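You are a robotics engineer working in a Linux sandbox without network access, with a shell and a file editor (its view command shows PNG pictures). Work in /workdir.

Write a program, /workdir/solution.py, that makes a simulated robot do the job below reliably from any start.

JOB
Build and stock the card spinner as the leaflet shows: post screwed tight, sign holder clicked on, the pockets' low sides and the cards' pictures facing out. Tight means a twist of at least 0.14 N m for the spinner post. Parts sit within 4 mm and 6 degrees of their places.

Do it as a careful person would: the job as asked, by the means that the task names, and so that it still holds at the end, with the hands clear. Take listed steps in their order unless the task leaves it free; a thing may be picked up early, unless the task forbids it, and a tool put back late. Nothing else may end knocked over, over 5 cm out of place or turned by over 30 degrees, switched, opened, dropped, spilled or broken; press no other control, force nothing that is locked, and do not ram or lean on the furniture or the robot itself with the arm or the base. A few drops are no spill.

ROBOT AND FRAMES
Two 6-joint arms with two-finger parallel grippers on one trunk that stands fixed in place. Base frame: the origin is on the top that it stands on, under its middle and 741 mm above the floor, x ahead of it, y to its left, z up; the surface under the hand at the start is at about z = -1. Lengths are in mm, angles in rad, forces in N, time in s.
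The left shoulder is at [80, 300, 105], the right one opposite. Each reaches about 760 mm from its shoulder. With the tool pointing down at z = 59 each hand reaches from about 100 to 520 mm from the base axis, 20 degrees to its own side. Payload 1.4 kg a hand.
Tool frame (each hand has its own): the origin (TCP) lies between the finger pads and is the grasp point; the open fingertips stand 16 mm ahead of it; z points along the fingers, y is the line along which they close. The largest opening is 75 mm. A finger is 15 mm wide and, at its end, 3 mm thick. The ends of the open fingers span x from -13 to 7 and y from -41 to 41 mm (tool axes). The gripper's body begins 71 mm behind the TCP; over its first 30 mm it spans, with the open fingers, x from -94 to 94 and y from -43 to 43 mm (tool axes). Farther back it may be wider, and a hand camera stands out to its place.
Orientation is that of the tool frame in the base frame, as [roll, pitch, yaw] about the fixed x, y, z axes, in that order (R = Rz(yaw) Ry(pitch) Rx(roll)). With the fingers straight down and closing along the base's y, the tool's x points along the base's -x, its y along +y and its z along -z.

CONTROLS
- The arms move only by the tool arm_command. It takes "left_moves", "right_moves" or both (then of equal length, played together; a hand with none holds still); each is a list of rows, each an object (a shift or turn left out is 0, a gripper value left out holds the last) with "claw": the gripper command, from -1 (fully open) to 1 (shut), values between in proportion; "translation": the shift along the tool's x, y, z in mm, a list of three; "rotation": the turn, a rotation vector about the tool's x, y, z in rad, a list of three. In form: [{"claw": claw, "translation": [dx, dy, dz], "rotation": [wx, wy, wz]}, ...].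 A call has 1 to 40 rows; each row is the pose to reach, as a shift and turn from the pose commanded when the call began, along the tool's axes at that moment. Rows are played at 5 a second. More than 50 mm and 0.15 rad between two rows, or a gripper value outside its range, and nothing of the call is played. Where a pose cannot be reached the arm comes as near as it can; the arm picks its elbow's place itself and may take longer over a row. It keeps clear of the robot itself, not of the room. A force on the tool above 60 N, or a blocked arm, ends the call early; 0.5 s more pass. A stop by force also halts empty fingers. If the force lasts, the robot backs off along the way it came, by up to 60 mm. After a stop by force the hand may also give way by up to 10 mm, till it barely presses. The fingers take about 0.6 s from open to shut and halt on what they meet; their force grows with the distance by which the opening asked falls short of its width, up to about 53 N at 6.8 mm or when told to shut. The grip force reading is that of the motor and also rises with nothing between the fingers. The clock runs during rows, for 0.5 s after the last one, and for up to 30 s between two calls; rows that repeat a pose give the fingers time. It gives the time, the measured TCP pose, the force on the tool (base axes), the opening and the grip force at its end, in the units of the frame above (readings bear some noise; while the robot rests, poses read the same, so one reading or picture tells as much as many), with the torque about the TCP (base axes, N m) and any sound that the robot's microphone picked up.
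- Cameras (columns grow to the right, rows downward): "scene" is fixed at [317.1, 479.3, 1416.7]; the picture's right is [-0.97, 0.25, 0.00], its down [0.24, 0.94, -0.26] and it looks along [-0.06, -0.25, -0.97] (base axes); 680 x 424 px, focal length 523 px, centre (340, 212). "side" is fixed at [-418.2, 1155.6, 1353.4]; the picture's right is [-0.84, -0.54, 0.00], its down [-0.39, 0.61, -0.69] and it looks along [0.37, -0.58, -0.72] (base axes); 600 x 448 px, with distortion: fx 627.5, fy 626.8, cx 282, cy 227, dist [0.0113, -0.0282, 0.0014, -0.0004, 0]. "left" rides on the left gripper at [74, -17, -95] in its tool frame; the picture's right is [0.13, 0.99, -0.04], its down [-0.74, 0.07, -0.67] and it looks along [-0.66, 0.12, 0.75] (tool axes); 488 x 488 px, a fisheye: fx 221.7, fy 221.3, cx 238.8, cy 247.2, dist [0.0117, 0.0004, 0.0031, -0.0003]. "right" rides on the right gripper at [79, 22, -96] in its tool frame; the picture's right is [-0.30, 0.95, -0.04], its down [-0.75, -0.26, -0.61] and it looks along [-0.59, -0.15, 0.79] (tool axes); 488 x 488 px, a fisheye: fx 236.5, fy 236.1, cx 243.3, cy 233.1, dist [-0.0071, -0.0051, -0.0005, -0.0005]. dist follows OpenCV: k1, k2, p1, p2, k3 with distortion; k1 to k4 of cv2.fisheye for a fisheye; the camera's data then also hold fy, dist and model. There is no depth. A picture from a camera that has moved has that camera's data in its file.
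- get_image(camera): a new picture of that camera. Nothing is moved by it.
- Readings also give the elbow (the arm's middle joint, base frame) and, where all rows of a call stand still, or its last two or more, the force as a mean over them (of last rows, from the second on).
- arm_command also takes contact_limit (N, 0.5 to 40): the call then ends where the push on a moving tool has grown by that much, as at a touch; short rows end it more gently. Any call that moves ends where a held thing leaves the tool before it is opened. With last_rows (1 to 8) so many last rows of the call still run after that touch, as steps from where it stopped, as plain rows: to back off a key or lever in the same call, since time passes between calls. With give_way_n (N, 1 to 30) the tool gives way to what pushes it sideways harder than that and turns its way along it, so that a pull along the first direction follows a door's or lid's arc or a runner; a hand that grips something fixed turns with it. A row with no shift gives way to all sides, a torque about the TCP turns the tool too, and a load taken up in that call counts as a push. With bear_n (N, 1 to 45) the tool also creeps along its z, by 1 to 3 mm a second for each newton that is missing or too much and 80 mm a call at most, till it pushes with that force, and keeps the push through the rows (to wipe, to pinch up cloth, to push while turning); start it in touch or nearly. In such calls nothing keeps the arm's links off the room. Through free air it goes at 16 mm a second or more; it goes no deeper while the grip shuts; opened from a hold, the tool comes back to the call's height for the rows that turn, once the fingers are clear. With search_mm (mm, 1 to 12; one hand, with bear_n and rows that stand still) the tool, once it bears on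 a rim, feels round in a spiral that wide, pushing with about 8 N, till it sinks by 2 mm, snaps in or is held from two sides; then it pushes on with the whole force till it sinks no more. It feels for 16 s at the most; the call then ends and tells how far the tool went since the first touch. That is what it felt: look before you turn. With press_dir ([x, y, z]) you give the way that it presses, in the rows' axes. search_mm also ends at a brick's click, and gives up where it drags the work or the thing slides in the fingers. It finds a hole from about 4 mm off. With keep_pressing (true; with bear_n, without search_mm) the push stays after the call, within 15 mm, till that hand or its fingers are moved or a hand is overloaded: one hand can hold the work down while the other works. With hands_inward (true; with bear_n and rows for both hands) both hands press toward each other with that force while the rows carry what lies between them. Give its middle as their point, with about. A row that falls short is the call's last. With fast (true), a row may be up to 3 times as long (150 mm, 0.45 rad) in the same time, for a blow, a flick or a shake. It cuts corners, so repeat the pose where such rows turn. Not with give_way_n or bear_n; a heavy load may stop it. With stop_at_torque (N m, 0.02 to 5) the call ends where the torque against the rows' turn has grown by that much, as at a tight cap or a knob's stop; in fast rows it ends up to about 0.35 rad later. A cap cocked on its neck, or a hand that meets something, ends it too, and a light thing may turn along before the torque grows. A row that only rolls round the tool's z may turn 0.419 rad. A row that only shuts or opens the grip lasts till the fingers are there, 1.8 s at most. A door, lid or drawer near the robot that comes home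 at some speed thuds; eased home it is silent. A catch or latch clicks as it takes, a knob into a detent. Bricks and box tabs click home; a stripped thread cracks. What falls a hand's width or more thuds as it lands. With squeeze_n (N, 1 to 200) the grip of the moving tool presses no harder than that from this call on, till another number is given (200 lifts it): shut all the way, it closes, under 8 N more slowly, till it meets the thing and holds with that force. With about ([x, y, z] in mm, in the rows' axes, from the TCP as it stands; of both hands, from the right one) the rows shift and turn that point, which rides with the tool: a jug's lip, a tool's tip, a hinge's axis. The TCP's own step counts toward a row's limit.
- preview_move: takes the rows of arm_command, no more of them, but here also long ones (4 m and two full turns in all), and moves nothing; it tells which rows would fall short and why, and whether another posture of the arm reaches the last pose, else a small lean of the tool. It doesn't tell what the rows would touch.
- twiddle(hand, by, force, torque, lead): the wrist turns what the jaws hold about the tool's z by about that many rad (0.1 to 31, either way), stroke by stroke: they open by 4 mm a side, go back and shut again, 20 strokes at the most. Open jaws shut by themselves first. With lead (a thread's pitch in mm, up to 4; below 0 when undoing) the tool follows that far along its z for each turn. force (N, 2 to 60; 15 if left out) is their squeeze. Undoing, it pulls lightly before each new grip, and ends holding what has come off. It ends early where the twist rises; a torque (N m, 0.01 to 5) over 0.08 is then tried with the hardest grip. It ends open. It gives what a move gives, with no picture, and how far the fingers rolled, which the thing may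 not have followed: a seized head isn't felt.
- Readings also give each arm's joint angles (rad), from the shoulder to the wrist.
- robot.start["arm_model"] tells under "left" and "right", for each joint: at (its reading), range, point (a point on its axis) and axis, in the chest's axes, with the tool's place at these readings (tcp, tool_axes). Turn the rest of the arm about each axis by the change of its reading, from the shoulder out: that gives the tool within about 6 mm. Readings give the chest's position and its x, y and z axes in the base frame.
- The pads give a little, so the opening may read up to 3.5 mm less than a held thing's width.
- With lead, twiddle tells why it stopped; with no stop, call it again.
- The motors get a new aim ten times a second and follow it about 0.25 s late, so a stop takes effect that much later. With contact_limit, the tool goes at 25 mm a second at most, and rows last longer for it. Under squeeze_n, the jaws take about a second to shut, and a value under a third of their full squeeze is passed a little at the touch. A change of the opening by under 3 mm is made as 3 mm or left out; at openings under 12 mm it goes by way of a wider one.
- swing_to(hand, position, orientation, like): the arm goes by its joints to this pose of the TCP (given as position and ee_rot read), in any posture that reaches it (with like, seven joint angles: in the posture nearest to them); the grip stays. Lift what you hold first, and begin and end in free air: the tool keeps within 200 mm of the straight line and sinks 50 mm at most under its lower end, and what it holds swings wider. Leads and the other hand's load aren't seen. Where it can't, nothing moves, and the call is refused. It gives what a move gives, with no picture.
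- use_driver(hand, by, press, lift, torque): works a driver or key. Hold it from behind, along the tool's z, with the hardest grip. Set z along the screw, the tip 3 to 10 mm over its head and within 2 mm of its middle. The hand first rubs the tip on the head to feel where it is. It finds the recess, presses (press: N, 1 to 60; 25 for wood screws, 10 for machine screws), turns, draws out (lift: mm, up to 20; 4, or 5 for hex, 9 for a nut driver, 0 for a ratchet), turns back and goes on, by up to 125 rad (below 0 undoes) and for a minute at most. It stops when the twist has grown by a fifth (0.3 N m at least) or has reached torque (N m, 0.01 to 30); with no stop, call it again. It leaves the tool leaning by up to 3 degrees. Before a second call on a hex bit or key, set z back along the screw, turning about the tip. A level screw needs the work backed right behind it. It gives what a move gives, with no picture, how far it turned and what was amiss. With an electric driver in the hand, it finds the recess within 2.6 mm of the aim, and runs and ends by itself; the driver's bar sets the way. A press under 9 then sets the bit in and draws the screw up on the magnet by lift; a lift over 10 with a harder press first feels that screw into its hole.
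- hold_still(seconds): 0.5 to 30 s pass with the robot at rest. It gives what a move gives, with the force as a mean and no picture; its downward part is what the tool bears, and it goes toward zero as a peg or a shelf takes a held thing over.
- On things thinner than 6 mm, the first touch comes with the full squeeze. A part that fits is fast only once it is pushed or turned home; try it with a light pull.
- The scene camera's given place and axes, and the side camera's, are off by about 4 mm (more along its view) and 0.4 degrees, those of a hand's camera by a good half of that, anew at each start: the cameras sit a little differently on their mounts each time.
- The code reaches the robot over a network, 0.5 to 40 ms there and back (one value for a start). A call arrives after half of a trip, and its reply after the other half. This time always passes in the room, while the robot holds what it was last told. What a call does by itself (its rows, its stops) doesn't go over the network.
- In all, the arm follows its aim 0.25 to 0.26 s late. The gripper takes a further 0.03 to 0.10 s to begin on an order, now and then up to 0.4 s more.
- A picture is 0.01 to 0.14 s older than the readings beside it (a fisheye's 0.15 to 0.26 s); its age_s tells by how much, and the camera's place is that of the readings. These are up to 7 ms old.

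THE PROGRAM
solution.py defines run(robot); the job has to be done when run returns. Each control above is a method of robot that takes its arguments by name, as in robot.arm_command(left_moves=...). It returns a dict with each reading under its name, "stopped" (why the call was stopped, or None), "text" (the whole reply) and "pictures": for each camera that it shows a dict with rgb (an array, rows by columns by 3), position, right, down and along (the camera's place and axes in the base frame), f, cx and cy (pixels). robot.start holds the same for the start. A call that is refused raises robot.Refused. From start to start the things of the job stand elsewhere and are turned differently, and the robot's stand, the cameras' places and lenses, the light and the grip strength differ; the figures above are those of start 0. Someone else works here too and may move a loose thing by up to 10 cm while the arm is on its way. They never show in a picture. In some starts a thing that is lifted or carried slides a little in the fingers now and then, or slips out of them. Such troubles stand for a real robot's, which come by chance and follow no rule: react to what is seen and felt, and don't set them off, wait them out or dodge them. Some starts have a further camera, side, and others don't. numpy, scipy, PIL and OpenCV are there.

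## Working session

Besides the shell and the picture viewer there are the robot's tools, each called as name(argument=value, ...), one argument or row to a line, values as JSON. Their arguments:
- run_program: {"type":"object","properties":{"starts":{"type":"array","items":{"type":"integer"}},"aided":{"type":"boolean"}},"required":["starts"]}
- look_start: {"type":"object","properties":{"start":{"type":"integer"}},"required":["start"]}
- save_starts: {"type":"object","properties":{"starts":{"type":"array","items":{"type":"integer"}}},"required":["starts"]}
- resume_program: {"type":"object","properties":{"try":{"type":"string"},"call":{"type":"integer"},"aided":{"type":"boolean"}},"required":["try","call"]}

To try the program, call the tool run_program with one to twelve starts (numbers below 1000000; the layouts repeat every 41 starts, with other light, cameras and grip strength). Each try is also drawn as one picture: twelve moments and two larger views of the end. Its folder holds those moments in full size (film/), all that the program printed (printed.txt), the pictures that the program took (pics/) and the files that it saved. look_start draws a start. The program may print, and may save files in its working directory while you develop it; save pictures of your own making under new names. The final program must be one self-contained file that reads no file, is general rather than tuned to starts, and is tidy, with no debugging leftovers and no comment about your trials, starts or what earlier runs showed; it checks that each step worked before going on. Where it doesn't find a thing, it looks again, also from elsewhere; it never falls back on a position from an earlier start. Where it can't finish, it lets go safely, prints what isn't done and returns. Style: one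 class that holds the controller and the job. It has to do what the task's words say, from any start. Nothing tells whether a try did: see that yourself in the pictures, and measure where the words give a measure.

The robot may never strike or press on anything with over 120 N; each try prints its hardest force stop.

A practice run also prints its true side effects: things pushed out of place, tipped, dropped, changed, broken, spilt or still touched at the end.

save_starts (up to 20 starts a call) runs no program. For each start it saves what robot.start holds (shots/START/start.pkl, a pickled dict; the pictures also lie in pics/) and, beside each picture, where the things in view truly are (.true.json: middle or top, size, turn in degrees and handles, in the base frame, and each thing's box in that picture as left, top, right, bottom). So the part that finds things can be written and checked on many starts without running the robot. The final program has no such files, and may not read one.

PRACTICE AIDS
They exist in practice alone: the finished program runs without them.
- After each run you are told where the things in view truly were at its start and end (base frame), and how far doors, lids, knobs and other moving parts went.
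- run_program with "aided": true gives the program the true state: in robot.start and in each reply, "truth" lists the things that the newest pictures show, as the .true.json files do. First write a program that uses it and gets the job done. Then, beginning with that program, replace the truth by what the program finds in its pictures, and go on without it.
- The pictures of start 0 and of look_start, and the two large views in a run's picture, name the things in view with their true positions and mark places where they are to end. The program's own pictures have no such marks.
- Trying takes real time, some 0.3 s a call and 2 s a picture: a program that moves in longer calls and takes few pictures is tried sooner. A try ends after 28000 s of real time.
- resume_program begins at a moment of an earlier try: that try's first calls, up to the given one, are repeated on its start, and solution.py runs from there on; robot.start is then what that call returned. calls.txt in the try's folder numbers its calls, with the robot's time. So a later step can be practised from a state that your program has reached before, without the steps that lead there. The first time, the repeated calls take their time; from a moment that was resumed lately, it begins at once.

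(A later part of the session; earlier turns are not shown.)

run_program(
  starts=[490,454,466,474,488,485,451,458,463,472],
  aided=true,
)

```text
start 490: the program ran to its end; ended at 2114 s after 1218 calls; force stops 0; side effects: none; picture: runs/061_start490/film.png
truly, at the start (base frame, mm): thrust bearing middle [182.0, 237.0, 9.0], turned -100.0 degrees; spinner turntable middle [283.0, 368.0, 24.0], turned 132.0 degrees; oval sign middle [374.0, 212.0, 37.0], turned -132.0 degrees; card pocket middle [161.0, -122.0, 39.0], turned 91.0 degrees; sleeved greeting middle [167.0, -236.0, 72.0], turned -89.0 degrees; card pocket middle [208.0, -121.0, 39.0], turned 91.0 degrees; sleeved greeting middle [214.0, -235.0, 72.0], turned -89.0 degrees; card pocket middle [255.0, -120.0, 39.0], turned 91.0 degrees; sleeved greeting middle [260.0, -234.0, 72.0], turned -89.0 degrees; card pocket middle [301.0, -119.0, 39.0], turned 91.0 degrees; sleeved greeting middle [307.0, -233.0, 72.0], turned -89.0 degrees; card pocket middle [348.0, -119.0, 39.0], turned 91.0 degrees; sleeved greeting middle [354.0, -232.0, 72.0], turned -89.0 degrees; spinner post middle [313.0, 218.0, 63.0], turned 45.0 degrees; sign holder middle [244.0, 204.0, 19.0], turned -78.0 degrees; turntable board middle [278.0, 331.0, 7.0], turned -98.0 degrees
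truly, at the end (base frame, mm): thrust bearing middle [338.0, 28.0, 21.0], turned -111.0 degrees; spinner turntable middle [339.0, 29.0, 45.0], turned 90.0 degrees; oval sign middle [338.0, 29.0, 222.0], turned 134.0 degrees; card pocket middle [417.0, 29.0, 67.0], turned 90.0 degrees; sleeved greeting middle [419.0, 28.0, 105.0], turned 89.0 degrees; card pocket middle [275.0, 75.0, 67.0], turned -126.0 degrees; sleeved greeting middle [276.0, -19.0, 105.0], turned -54.0 degrees; card pocket middle [275.0, -18.0, 67.0], turned -54.0 degrees; sleeved greeting middle [276.0, 76.0, 105.0], turned -126.0 degrees; card pocket middle [363.0, -46.0, 67.0], turned 19.0 degrees; sleeved greeting middle [363.0, 106.0, 105.0], turned 163.0 degrees; card pocket middle [363.0, 104.0, 67.0], turned 163.0 degrees; sleeved greeting middle [363.0, -46.0, 105.0], turned 19.0 degrees; spinner post middle [338.0, 29.0, 127.0], turned -150.0 degrees; sign holder middle [338.0, 29.0, 192.0], turned -47.0 degrees; tea towel middle [198.0, -544.0, 16.0], its own corners [[195.0, -672.0, -4.0], [251.0, -535.0, -3.0], [175.0, -451.0, -4.0], [100.0, -609.0, -4.0]], 22% lying open
The spinner is built and stocked.

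start 454: the program ran to its end; ended at 1706 s after 966 calls; force stops 0; side effects: none; picture: runs/061_start454/film.png
truly, at the start (base frame, mm): thrust bearing middle [216.0, 315.0, 6.0], turned 152.0 degrees; spinner turntable middle [276.0, 454.0, 19.0], turned -16.0 degrees; oval sign middle [385.0, 343.0, 30.0], turned 115.0 degrees; card pocket middle [248.0, -52.0, 32.0], turned 93.0 degrees; sleeved greeting middle [256.0, -156.0, 63.0], turned -87.0 degrees; card pocket middle [291.0, -50.0, 32.0], turned 93.0 degrees; sleeved greeting middle [299.0, -154.0, 63.0], turned -87.0 degrees; card pocket middle [333.0, -48.0, 32.0], turned 93.0 degrees; sleeved greeting middle [342.0, -152.0, 63.0], turned -87.0 degrees; card pocket middle [376.0, -46.0, 32.0], turned 93.0 degrees; sleeved greeting middle [384.0, -150.0, 63.0], turned -87.0 degrees; card pocket middle [418.0, -44.0, 32.0], turned 93.0 degrees; sleeved greeting middle [427.0, -148.0, 63.0], turned -87.0 degrees; spinner post middle [325.0, 316.0, 55.0], turned 153.0 degrees; sign holder middle [267.0, 321.0, 14.0], turned -103.0 degrees; spinner foot middle [372.0, 209.0, 32.0], turned -67.0 degrees
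truly, at the end (base frame, mm): thrust bearing middle [370.0, 204.0, 16.0], turned 94.0 degrees; spinner turntable middle [370.0, 205.0, 38.0], turned 160.0 degrees; oval sign middle [385.0, 343.0, 30.0], turned 115.0 degrees; card pocket middle [394.0, 272.0, 59.0], turned 160.0 degrees; sleeved greeting middle [444.0, 203.0, 93.0], turned 88.0 degrees; card pocket middle [313.0, 249.0, 59.0], turned -127.0 degrees; sleeved greeting middle [394.0, 274.0, 93.0], turned 160.0 degrees; card pocket middle [442.0, 203.0, 59.0], turned 88.0 degrees; sleeved greeting middle [390.0, 134.0, 93.0], turned 16.0 degrees; card pocket middle [311.0, 164.0, 59.0], turned -55.0 degrees; sleeved greeting middle [326.0, -159.0, 21.0], turned -87.0 degrees; card pocket middle [391.0, 136.0, 59.0], turned 16.0 degrees; sleeved greeting middle [427.0, -148.0, 63.0], turned -87.0 degrees; spinner post middle [370.0, 204.0, 113.0], turned -120.0 degrees; sign holder middle [267.0, 321.0, 14.0], turned -103.0 degrees; tea towel middle [337.0, -424.0, 14.0], its own corners [[353.0, -551.0, -7.0], [388.0, -407.0, -5.0], [301.0, -336.0, -7.0], [250.0, -503.0, -7.0]], 22% lying open
Looking again: the card is not between the fingers.
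Stopping: the card is lost or has fallen over.
Not done: the cards in the pockets, the holder clicked on, the sign in its holder.

start 466: the program ran to its end; ended at 2239 s after 1322 calls; force stops 0; side effects: none; picture: runs/061_start466/film.png
truly, at the start (base frame, mm): thrust bearing middle [179.0, -160.0, 3.0], turned -127.0 degrees; spinner turntable middle [234.0, -23.0, 16.0], turned -108.0 degrees; oval sign middle [344.0, -132.0, 27.0], turned 91.0 degrees; card pocket middle [83.0, -510.0, 29.0], turned 77.0 degrees; sleeved greeting middle [57.0, -608.0, 59.0], turned -103.0 degrees; card pocket middle [124.0, -519.0, 29.0], turned 77.0 degrees; sleeved greeting middle [98.0, -617.0, 59.0], turned -103.0 degrees; card pocket middle [164.0, -529.0, 29.0], turned 77.0 degrees; sleeved greeting middle [139.0, -627.0, 59.0], turned -103.0 degrees; card pocket middle [205.0, -538.0, 29.0], turned 77.0 degrees; sleeved greeting middle [179.0, -636.0, 59.0], turned -103.0 degrees; card pocket middle [245.0, -548.0, 29.0], turned -102.0 degrees; sleeved greeting middle [220.0, -646.0, 59.0], turned -103.0 degrees; spinner post middle [278.0, -146.0, 51.0], turned -120.0 degrees; sign holder middle [245.0, -158.0, 12.0], turned 77.0 degrees; yellow t-shirt middle [318.0, 246.0, 19.0], its own corners (two of the hem, then the upper outer ends) [[348.0, 288.0, -8.0], [328.0, 226.0, -9.0], [319.0, 158.0, -9.0], [296.0, 318.0, -9.0]], the middle of its top edge [291.0, 196.0, 12.0], 20% lying open
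truly, at the end (base frame, mm): thrust bearing middle [232.0, -383.0, 14.0], turned 173.0 degrees; spinner turntable middle [232.0, -383.0, 35.0], turned -129.0 degrees; oval sign middle [232.0, -383.0, 193.0], turned -25.0 degrees; card pocket middle [177.0, -339.0, 55.0], turned -130.0 degrees; sleeved greeting middle [177.0, -339.0, 89.0], turned -130.0 degrees; card pocket middle [257.0, -318.0, 55.0], turned 159.0 degrees; sleeved greeting middle [258.0, -316.0, 89.0], turned 158.0 degrees; card pocket middle [250.0, -451.0, 55.0], turned 15.0 degrees; sleeved greeting middle [304.0, -386.0, 89.0], turned 87.0 degrees; card pocket middle [173.0, -421.0, 55.0], turned -58.0 degrees; sleeved greeting middle [251.0, -450.0, 89.0], turned 16.0 degrees; card pocket middle [302.0, -387.0, 55.0], turned 87.0 degrees; sleeved greeting middle [172.0, -421.0, 89.0], turned -58.0 degrees; spinner post middle [232.0, -383.0, 108.0], turned -96.0 degrees; sign holder middle [232.0, -383.0, 166.0], turned 28.0 degrees; yellow t-shirt middle [318.0, 246.0, 19.0], its own corners (two of the hem, then the upper outer ends) [[348.0, 288.0, -8.0], [328.0, 226.0, -9.0], [319.0, 158.0, -9.0], [296.0, 318.0, -9.0]], the middle of its top edge [291.0, 196.0, 12.0], 20% lying open
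Looking again: the pocket is not home yet.
Looking again: the pocket is not between the fingers.
The spinner is built and stocked.

start 474: the program ran to its end; ended at 1960 s after 1146 calls; force stops 0; side effects: none; picture: runs/061_start474/film.png
truly, at the start (base frame, mm): thrust bearing middle [286.0, 309.0, 9.0], turned -116.0 degrees; spinner turntable middle [383.0, 439.0, 23.0], turned -6.0 degrees; oval sign middle [441.0, 301.0, 35.0], turned -70.0 degrees; card pocket middle [235.0, -44.0, 37.0], turned 84.0 degrees; sleeved greeting middle [222.0, -155.0, 70.0], turned -95.0 degrees; card pocket middle [280.0, -48.0, 37.0], turned 85.0 degrees; sleeved greeting middle [267.0, -159.0, 70.0], turned -95.0 degrees; card pocket middle [326.0, -52.0, 37.0], turned 85.0 degrees; sleeved greeting middle [313.0, -163.0, 70.0], turned -95.0 degrees; card pocket middle [371.0, -56.0, 37.0], turned 85.0 degrees; sleeved greeting middle [358.0, -167.0, 70.0], turned -95.0 degrees; card pocket middle [417.0, -60.0, 37.0], turned 85.0 degrees; sleeved greeting middle [404.0, -171.0, 70.0], turned -95.0 degrees; spinner post middle [409.0, 291.0, 61.0], turned -106.0 degrees; sign holder middle [361.0, 301.0, 18.0], turned 105.0 degrees; turntable board middle [378.0, 402.0, 7.0], turned -97.0 degrees
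truly, at the end (base frame, mm): thrust bearing middle [395.0, 88.0, 20.0], turned -95.0 degrees; spinner turntable middle [395.0, 89.0, 43.0], turned 24.0 degrees; oval sign middle [395.0, 89.0, 217.0], turned -30.0 degrees; card pocket middle [425.0, 21.0, 66.0], turned 24.0 degrees; sleeved greeting middle [475.0, 96.0, 102.0], turned 96.0 degrees; card pocket middle [337.0, 37.0, 65.0], turned -48.0 degrees; sleeved greeting middle [411.0, 165.0, 102.0], turned 168.0 degrees; card pocket middle [472.0, 96.0, 65.0], turned 96.0 degrees; sleeved greeting middle [425.0, 26.0, 102.0], turned 24.0 degrees; card pocket middle [331.0, 126.0, 66.0], turned -120.0 degrees; sleeved greeting middle [336.0, 35.0, 102.0], turned -48.0 degrees; card pocket middle [411.0, 164.0, 65.0], turned 168.0 degrees; sleeved greeting middle [335.0, 124.0, 102.0], turned -120.0 degrees; spinner post middle [395.0, 89.0, 124.0], turned -51.0 degrees; sign holder middle [395.0, 89.0, 187.0], turned 75.0 degrees; tea towel middle [252.0, -453.0, 16.0], its own corners [[242.0, -581.0, -5.0], [305.0, -447.0, -3.0], [233.0, -360.0, -5.0], [151.0, -514.0, -5.0]], 22% lying open
The spinner is built and stocked.

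start 488: the program ran to its end; ended at 1922 s after 1081 calls; force stops 0; side effects: none; picture: runs/061_start488/film.png
truly, at the start (base frame, mm): thrust bearing middle [238.0, 42.0, 7.0], turned 89.0 degrees; spinner turntable middle [279.0, 183.0, 20.0], turned -73.0 degrees; oval sign middle [399.0, 72.0, 32.0], turned 68.0 degrees; card pocket middle [271.0, -307.0, 34.0], turned 94.0 degrees; sleeved greeting middle [282.0, -408.0, 63.0], turned -86.0 degrees; card pocket middle [312.0, -304.0, 34.0], turned 94.0 degrees; sleeved greeting middle [323.0, -404.0, 63.0], turned -86.0 degrees; card pocket middle [354.0, -301.0, 34.0], turned 94.0 degrees; sleeved greeting middle [364.0, -401.0, 63.0], turned -86.0 degrees; card pocket middle [395.0, -298.0, 34.0], turned 94.0 degrees; sleeved greeting middle [406.0, -398.0, 63.0], turned -86.0 degrees; card pocket middle [436.0, -294.0, 34.0], turned 94.0 degrees; sleeved greeting middle [447.0, -395.0, 63.0], turned -86.0 degrees; spinner post middle [347.0, 48.0, 55.0], turned 106.0 degrees; sign holder middle [287.0, 54.0, 16.0], turned -27.0 degrees; turntable board middle [287.0, 151.0, 6.0], turned -76.0 degrees
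truly, at the end (base frame, mm): thrust bearing middle [326.0, -89.0, 18.0], turned 54.0 degrees; spinner turntable middle [325.0, -89.0, 39.0], turned 123.0 degrees; oval sign middle [326.0, -89.0, 197.0], turned 30.0 degrees; card pocket middle [308.0, -21.0, 59.0], turned -165.0 degrees; sleeved greeting middle [308.0, -19.0, 93.0], turned -166.0 degrees; card pocket middle [384.0, -51.0, 59.0], turned 123.0 degrees; sleeved greeting middle [255.0, -86.0, 93.0], turned -93.0 degrees; card pocket middle [380.0, -133.0, 59.0], turned 52.0 degrees; sleeved greeting middle [386.0, -51.0, 93.0], turned 123.0 degrees; card pocket middle [255.0, -85.0, 59.0], turned -93.0 degrees; sleeved greeting middle [380.0, -132.0, 93.0], turned 53.0 degrees; card pocket middle [300.0, -154.0, 59.0], turned -21.0 degrees; sleeved greeting middle [298.0, -154.0, 93.0], turned -20.0 degrees; spinner post middle [325.0, -89.0, 112.0], turned -19.0 degrees; sign holder middle [325.0, -89.0, 170.0], turned 63.0 degrees; yellow t-shirt middle [197.0, 479.0, 24.0], its own corners (two of the hem, then the upper outer ends) [[208.0, 530.0, -4.0], [214.0, 464.0, -4.0], [231.0, 398.0, -4.0], [148.0, 536.0, -4.0]], the middle of its top edge [191.0, 422.0, 17.0], 20% lying open
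The spinner is built and stocked.

start 485: the program ran to its end; ended at 2085 s after 1173 calls; force stops 0; side effects: none; picture: runs/061_start485/film.png
truly, at the start (base frame, mm): thrust bearing middle [440.0, 268.0, 3.0], turned -89.0 degrees; spinner turntable middle [377.0, 390.0, 20.0], turned -103.0 degrees; oval sign middle [401.0, 176.0, 32.0], turned 97.0 degrees; card pocket middle [224.0, -185.0, 34.0], turned 89.0 degrees; sleeved greeting middle [220.0, -288.0, 64.0], turned -91.0 degrees; card pocket middle [267.0, -186.0, 34.0], turned 89.0 degrees; sleeved greeting middle [262.0, -289.0, 64.0], turned -91.0 degrees; card pocket middle [309.0, -187.0, 34.0], turned 89.0 degrees; sleeved greeting middle [303.0, -291.0, 64.0], turned -91.0 degrees; card pocket middle [352.0, -187.0, 34.0], turned 89.0 degrees; sleeved greeting middle [347.0, -291.0, 64.0], turned -91.0 degrees; card pocket middle [394.0, -188.0, 34.0], turned 88.0 degrees; sleeved greeting middle [389.0, -292.0, 64.0], turned -91.0 degrees; spinner post middle [370.0, 176.0, 56.0], turned 12.0 degrees; sign holder middle [334.0, 230.0, 16.0], turned -162.0 degrees; turntable board middle [322.0, 275.0, 5.0], turned -88.0 degrees
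truly, at the end (base frame, mm): thrust bearing middle [386.0, 21.0, 18.0], turned 159.0 degrees; spinner turntable middle [387.0, 21.0, 39.0], turned 178.0 degrees; oval sign middle [386.0, 21.0, 201.0], turned 135.0 degrees; card pocket middle [425.0, -36.0, 60.0], turned 34.0 degrees; sleeved greeting middle [318.0, 45.0, 94.0], turned -110.0 degrees; card pocket middle [389.0, 93.0, 60.0], turned 179.0 degrees; sleeved greeting middle [343.0, -36.0, 94.0], turned -38.0 degrees; card pocket middle [342.0, -35.0, 60.0], turned -37.0 degrees; sleeved greeting middle [422.0, -33.0, 94.0], turned 34.0 degrees; card pocket middle [319.0, 46.0, 60.0], turned -110.0 degrees; sleeved greeting middle [390.0, 92.0, 94.0], turned 180.0 degrees; card pocket middle [456.0, 41.0, 60.0], turned 106.0 degrees; sleeved greeting middle [456.0, 42.0, 94.0], turned 105.0 degrees; spinner post middle [386.0, 21.0, 114.0], turned -134.0 degrees; sign holder middle [386.0, 21.0, 173.0], turned 169.0 degrees; tea towel middle [271.0, -571.0, 15.0], its own corners [[273.0, -699.0, -5.0], [324.0, -560.0, -4.0], [245.0, -479.0, -5.0], [176.0, -639.0, -5.0]], 22% lying open
Looking again: the holder is not home yet.
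The spinner is built and stocked.

start 451: the program ran to its end; ended at 2047 s after 1203 calls; force stops 0; side effects: none; picture: runs/061_start451/film.png
truly, at the start (base frame, mm): thrust bearing middle [223.0, 329.0, 13.0], turned -27.0 degrees; spinner turntable middle [300.0, 475.0, 27.0], turned 118.0 degrees; oval sign middle [396.0, 327.0, 40.0], turned 86.0 degrees; card pocket middle [241.0, -55.0, 42.0], turned 90.0 degrees; sleeved greeting middle [244.0, -168.0, 75.0], turned -90.0 degrees; card pocket middle [287.0, -55.0, 42.0], turned 90.0 degrees; sleeved greeting middle [291.0, -168.0, 75.0], turned -90.0 degrees; card pocket middle [334.0, -55.0, 42.0], turned 90.0 degrees; sleeved greeting middle [338.0, -168.0, 75.0], turned -90.0 degrees; card pocket middle [380.0, -55.0, 42.0], turned 89.0 degrees; sleeved greeting middle [384.0, -168.0, 75.0], turned -90.0 degrees; card pocket middle [427.0, -55.0, 42.0], turned 90.0 degrees; sleeved greeting middle [431.0, -168.0, 75.0], turned -90.0 degrees; spinner post middle [331.0, 315.0, 66.0], turned 41.0 degrees; sign holder middle [279.0, 331.0, 22.0], turned 70.0 degrees; spinner foot middle [379.0, 178.0, 42.0], turned -99.0 degrees
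truly, at the end (base frame, mm): thrust bearing middle [381.0, 176.0, 25.0], turned -109.0 degrees; spinner turntable middle [382.0, 177.0, 48.0], turned 23.0 degrees; oval sign middle [381.0, 177.0, 225.0], turned 165.0 degrees; card pocket middle [460.0, 184.0, 71.0], turned 95.0 degrees; sleeved greeting middle [459.0, 183.0, 108.0], turned 95.0 degrees; card pocket middle [400.0, 253.0, 71.0], turned 167.0 degrees; sleeved greeting middle [400.0, 256.0, 108.0], turned 167.0 degrees; card pocket middle [315.0, 218.0, 71.0], turned -121.0 degrees; sleeved greeting middle [414.0, 103.0, 108.0], turned 23.0 degrees; card pocket middle [323.0, 125.0, 71.0], turned -49.0 degrees; sleeved greeting middle [323.0, 125.0, 108.0], turned -49.0 degrees; card pocket middle [413.0, 105.0, 71.0], turned 23.0 degrees; sleeved greeting middle [316.0, 218.0, 108.0], turned -121.0 degrees; spinner post middle [381.0, 177.0, 130.0], turned 88.0 degrees; sign holder middle [381.0, 177.0, 195.0], turned 26.0 degrees; tea towel middle [317.0, -440.0, 20.0], its own corners [[330.0, -567.0, 0.0], [369.0, -425.0, 1.0], [284.0, -351.0, 0.0], [228.0, -516.0, 0.0]], 22% lying open
The spinner is built and stocked.

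start 458: the program ran to its end; ended at 2115 s after 1212 calls; force stops 0; side effects: none; picture: runs/061_start458/film.png
truly, at the start (base frame, mm): thrust bearing middle [230.0, 341.0, 10.0], turned -104.0 degrees; spinner turntable middle [275.0, 500.0, 25.0], turned -89.0 degrees; oval sign middle [409.0, 396.0, 37.0], turned 121.0 degrees; card pocket middle [230.0, -19.0, 40.0], turned 94.0 degrees; sleeved greeting middle [235.0, -133.0, 73.0], turned -86.0 degrees; card pocket middle [277.0, -16.0, 40.0], turned 94.0 degrees; sleeved greeting middle [282.0, -129.0, 73.0], turned -86.0 degrees; card pocket middle [323.0, -12.0, 40.0], turned 94.0 degrees; sleeved greeting middle [329.0, -126.0, 73.0], turned -86.0 degrees; card pocket middle [370.0, -9.0, 40.0], turned 94.0 degrees; sleeved greeting middle [375.0, -123.0, 73.0], turned -86.0 degrees; card pocket middle [417.0, -6.0, 40.0], turned 94.0 degrees; sleeved greeting middle [422.0, -119.0, 73.0], turned -86.0 degrees; spinner post middle [327.0, 380.0, 64.0], turned 92.0 degrees; sign holder middle [284.0, 355.0, 20.0], turned 101.0 degrees; spinner foot middle [381.0, 148.0, 39.0], turned -87.0 degrees
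truly, at the end (base frame, mm): thrust bearing middle [381.0, 148.0, 22.0], turned 98.0 degrees; spinner turntable middle [380.0, 149.0, 46.0], turned -156.0 degrees; oval sign middle [376.0, 374.0, 19.0], turned 140.0 degrees; card pocket middle [439.0, 201.0, 68.0], turned 131.0 degrees; sleeved greeting middle [450.0, 107.0, 106.0], turned 60.0 degrees; card pocket middle [349.0, 221.0, 68.0], turned -156.0 degrees; sleeved greeting middle [441.0, 201.0, 106.0], turned 131.0 degrees; card pocket middle [302.0, 141.0, 68.0], turned -85.0 degrees; sleeved greeting middle [348.0, 224.0, 106.0], turned -156.0 degrees; card pocket middle [448.0, 109.0, 68.0], turned 60.0 degrees; sleeved greeting middle [302.0, 141.0, 106.0], turned -85.0 degrees; card pocket middle [364.0, 72.0, 68.0], turned -12.0 degrees; sleeved greeting middle [365.0, 72.0, 106.0], turned -12.0 degrees; spinner post middle [381.0, 148.0, 128.0], turned 0.0 degrees; sign holder middle [381.0, 148.0, 193.0], turned 42.0 degrees; tea towel middle [314.0, -421.0, 17.0], its own corners [[326.0, -549.0, -3.0], [366.0, -407.0, -2.0], [281.0, -332.0, -3.0], [225.0, -497.0, -3.0]], 22% lying open
Looking again: the sign is not between the fingers.
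Stopping: the sign is lost or has fallen over.
Not done: the sign in its holder.

start 463: the program ran to its end; ended at 1783 s after 1019 calls; force stops 0; side effects: none; picture: runs/061_start463/film.png
truly, at the start (base frame, mm): thrust bearing middle [156.0, 454.0, 5.0], turned 146.0 degrees; spinner turntable middle [204.0, 590.0, 18.0], turned -136.0 degrees; oval sign middle [311.0, 467.0, 29.0], turned -25.0 degrees; card pocket middle [213.0, 85.0, 31.0], turned 97.0 degrees; sleeved greeting middle [228.0, -13.0, 60.0], turned -83.0 degrees; card pocket middle [254.0, 90.0, 31.0], turned 97.0 degrees; sleeved greeting middle [269.0, -8.0, 60.0], turned -83.0 degrees; card pocket middle [294.0, 95.0, 31.0], turned 97.0 degrees; sleeved greeting middle [309.0, -3.0, 60.0], turned -83.0 degrees; card pocket middle [335.0, 100.0, 31.0], turned 97.0 degrees; sleeved greeting middle [350.0, 2.0, 60.0], turned -83.0 degrees; card pocket middle [375.0, 105.0, 31.0], turned 97.0 degrees; sleeved greeting middle [390.0, 7.0, 60.0], turned -83.0 degrees; spinner post middle [247.0, 484.0, 52.0], turned -7.0 degrees; sign holder middle [204.0, 463.0, 14.0], turned 66.0 degrees; tea towel middle [319.0, -300.0, 14.0], its own corners [[341.0, -426.0, -6.0], [369.0, -280.0, -5.0], [278.0, -213.0, -6.0], [236.0, -383.0, -6.0]], 22% lying open
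truly, at the end (base frame, mm): thrust bearing middle [328.0, 259.0, 16.0], turned 119.0 degrees; spinner turntable middle [328.0, 259.0, 36.0], turned -2.0 degrees; oval sign middle [328.0, 259.0, 191.0], turned -15.0 degrees; card pocket middle [262.0, 240.0, 56.0], turned -74.0 degrees; sleeved greeting middle [371.0, 316.0, 89.0], turned 142.0 degrees; card pocket middle [290.0, 316.0, 56.0], turned -145.0 degrees; sleeved greeting middle [291.0, 316.0, 89.0], turned -144.0 degrees; card pocket middle [370.0, 313.0, 56.0], turned 142.0 degrees; sleeved greeting middle [395.0, 236.0, 89.0], turned 70.0 degrees; card pocket middle [326.0, 190.0, 56.0], turned -2.0 degrees; sleeved greeting middle [327.0, 190.0, 89.0], turned -2.0 degrees; card pocket middle [393.0, 236.0, 56.0], turned 70.0 degrees; sleeved greeting middle [262.0, 239.0, 89.0], turned -73.0 degrees; spinner post middle [328.0, 259.0, 108.0], turned 77.0 degrees; sign holder middle [328.0, 259.0, 165.0], turned -23.0 degrees; tea towel middle [319.0, -300.0, 14.0], its own corners [[341.0, -426.0, -6.0], [369.0, -280.0, -5.0], [278.0, -213.0, -6.0], [236.0, -383.0, -6.0]], 22% lying open
The spinner is built and stocked.

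start 472: the program ran to its end; ended at 2025 s after 1155 calls; force stops 0; side effects: none; picture: runs/061_start472/film.png
truly, at the start (base frame, mm): thrust bearing middle [265.0, 389.0, 12.0], turned -137.0 degrees; spinner turntable middle [360.0, 513.0, 25.0], turned -128.0 degrees; oval sign middle [399.0, 373.0, 37.0], turned -82.0 degrees; card pocket middle [210.0, 14.0, 40.0], turned 87.0 degrees; sleeved greeting middle [200.0, -92.0, 71.0], turned -93.0 degrees; card pocket middle [254.0, 12.0, 40.0], turned 87.0 degrees; sleeved greeting middle [244.0, -95.0, 71.0], turned -93.0 degrees; card pocket middle [298.0, 9.0, 40.0], turned 87.0 degrees; sleeved greeting middle [288.0, -97.0, 71.0], turned -93.0 degrees; card pocket middle [342.0, 7.0, 40.0], turned 86.0 degrees; sleeved greeting middle [332.0, -100.0, 71.0], turned -93.0 degrees; card pocket middle [386.0, 5.0, 40.0], turned 87.0 degrees; sleeved greeting middle [376.0, -102.0, 71.0], turned -93.0 degrees; spinner post middle [359.0, 391.0, 62.0], turned 124.0 degrees; sign holder middle [317.0, 382.0, 21.0], turned -22.0 degrees; spinner foot middle [389.0, 184.0, 39.0], turned -67.0 degrees
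truly, at the end (base frame, mm): thrust bearing middle [389.0, 174.0, 23.0], turned -15.0 degrees; spinner turntable middle [389.0, 174.0, 45.0], turned 177.0 degrees; oval sign middle [389.0, 174.0, 212.0], turned -15.0 degrees; card pocket middle [461.0, 194.0, 67.0], turned 105.0 degrees; sleeved greeting middle [460.0, 194.0, 102.0], turned 105.0 degrees; card pocket middle [392.0, 249.0, 67.0], turned 177.0 degrees; sleeved greeting middle [431.0, 113.0, 102.0], turned 34.0 degrees; card pocket middle [430.0, 112.0, 67.0], turned 34.0 degrees; sleeved greeting middle [392.0, 251.0, 102.0], turned 177.0 degrees; card pocket middle [343.0, 116.0, 67.0], turned -39.0 degrees; sleeved greeting middle [319.0, 200.0, 102.0], turned -111.0 degrees; card pocket middle [320.0, 201.0, 67.0], turned -111.0 degrees; sleeved greeting middle [343.0, 117.0, 102.0], turned -39.0 degrees; spinner post middle [389.0, 174.0, 123.0], turned 160.0 degrees; sign holder middle [389.0, 174.0, 184.0], turned -67.0 degrees; tea towel middle [235.0, -366.0, 20.0], its own corners [[228.0, -494.0, -1.0], [288.0, -359.0, 1.0], [215.0, -273.0, -1.0], [135.0, -428.0, -1.0]], 22% lying open
The spinner is built and stocked.
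```

```bash
cd /workdir && for s in 454:card 458:sign; do grep -B45 "MISHAP the ${s#*:}" runs/061_start${s%:*}/trace.txt | grep -E "MOVE|SPIN|REFIT|take_hold|LIFT|travel|MISHAP|PECK|HOME|SLID" | sed 's/  */ /g' | cut -c1-230 | tail -8; echo; done;  dev/tt 061_start466 "MOVE|SPIN|SLID|PECK|HOME|DONE|DOUBT|MISHAP|FOUND" 130 | grep -B7 -A5 MISHAP
```

```text
MOVE card left 3.3 to pocket pitch 40 [ 0. 0. 93.] swivel 0 call 889 t 1537.6
 890 l follow<travel 24 [ 386.5 -107. 143.7] lag [ 1.3 3.4 -0.1] F [-2 2 0] Tz 0.0 gap 16.7 0.1 t 1544.3
REFIT card 0.77 137 0.7
 896 l glide<take_hold 7 [ 383. -143.1 110.7] lag [0.1 3.9 1.8] F [ 4 -2 1] Tz -0.01 gap 16.7 0.1 t 1554.6
 900 l move_fingers<take_hold 4 [ 383.4 -143.7 103.9] lag [ 0.8 2.5 -2.5] F [-1 1 -1] Tz 0.01 gap 2.8 23.5 t 1560.3
LIFT card [ 0.3 1. -1.9] [-1.7 -3. 1.3]
 902 l follow<travel 25 [ 367.2 -128.9 254.8] lag [ 62. -295. 55.8] F [-1 -1 0] Tz -0.01 gap 0.0 43.6 t 1565.1 stopped in row 6 (left hand): the held thing left the tool; the commanded pose is now the measured one
MISHAP the card is not between the fingers call 903

 1136 l follow<travel 13 [169.5 443.8 309.6] lag [-0.3 0.6 0.3] F [ 2 -1 2] Tz 0.08 gap 43.9 0.0 t 1973.3
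 1137 r follow<travel 21 [ 237.7 -350.6 305.5] lag [ 2.5 -1. -1.4] F [ 1 1 -1] Tz -0.07 gap 75.0 0.2 t 1978.0
MOVE sign left 1.54 to holder pitch 40 [ 0. 0. 46.] swivel 0 call 1137 t 1978.0
 1138 l follow<travel 12 [416. 395.3 94.3] lag [-1. -1.4 0.1] F [-2 0 0] Tz -0.01 gap 16.9 0.0 t 1986.2
REFIT sign 0.33 155 3.37
 1142 l glide<take_hold 6 [409.8 410. 76.6] lag [-4.4 14.8 17.7] F [1 2 6] Tz 0.03 gap 16.9 0.1 t 1991.1
 1149 l move_fingers<take_hold 4 [413.9 394.6 54.1] lag [-1.4 0. -1.5] F [0 0 0] Tz 0.03 gap 0.0 0.2 t 2002.1
MISHAP the sign is not between the fingers call 1149

HOME -0.1 -0.3 -0.1 2.21
DONE pocket 0.52 447 0.53 -0.4 -0.3 0.1 0.3 0.7 0.2 err -3.9 -2.3 -0.5 yaw -1 tilt 0.0/0 set
SPIN right pocket -60 -60.0
MOVE pocket right 0.32 to turntable pitch 8 -4. 15. 49. swivel 0 call 755 t 1201.8
PECK pocket -0.1 0.2 -0.1 -0. 1.4 aim 0.89 mouth 9.89
HOME -0.5 -0.4 -0.3 2.21
DONE pocket 0.53 327 0.53 -5. -0.2 -0.2 -0.5 15.4 0.4 err -2.9 -1.2 -0.7 yaw -1 tilt 0.0/0 set
MISHAP the pocket is not home yet call 793
FOUND turntable 0.51 3672 -0.4 0.3 0.2 0. -0. 0.1 err -3.6 -1.8 -0.7 yaw 0 tilt 0.0/0
FOUND pocket 0.34 692 1. -0.9 6.5 2.9 -3. 0.8 err -3. -2.2 5.2 yaw -0 tilt 12.4/0
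MOVE pocket right 3.32 to turntable pitch 8 -4. 0. 49. swivel 0 call 833 t 1365.9
MISHAP the pocket is not between the fingers call 847
FOUND turntable 0.49 3707 -0.4 -0.9 0.4 -0. -0. -3.8 err -4. -1.7 -0.3 yaw -1 tilt 0.0/0
FOUND pocket 0.49 609 2. -0.4 -5. 12.5 0.1 -3.6 err -4.2 -1.7 0.7 yaw -0 tilt 0.2/0
MOVE pocket right 0.03 to turntable pitch 0 -4. 0. 49. swivel 0 call 886 t 1465.7
PECK pocket 0.1 0.8 0.2 0.2 1.4 aim 0.89 mouth 9.89
HOME 0.1 -0. -1.2 2.21
```

```bash
cd /workdir && ls && wc -l src/*.py && cat build.sh && cat exp/e10.py && cat exp/e13.py
```

```text
__pycache__
build.sh
dev
exp
pics
runs
shots
solution.py
src
start0
   291 src/a_geom.py
   194 src/b_shape.py
   209 src/c_fit.py
   115 src/d_parts.py
   206 src/n_ctrl.py
   355 src/o_plan.py
   208 src/p_hand.py
   283 src/q_job.py
   208 src/r_steps.py
    10 src/x_run.py
    63 src/y_dev.py
  2142 total
#!/bin/bash
# build.sh experiment.py [run state] -> dev build ; build.sh -> final build
cd /workdir
if [ -n "$2" ]; then python3 dev/embed.py $2 $3; else echo > exp/blob.py; fi
if [ -n "$1" ]; then cat src/[a-w]_*.py src/y_dev.py exp/blob.py "$1" > solution.py; else cat src/[a-x]_*.py | grep -v '#D$' > solution.py; fi
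python3 -m py_compile solution.py
def experiment(job):
    job.survey(); dev_world(job); dev_state(job, 'survey'); job.build()
def experiment(job):
    restore(job); job.build()
```

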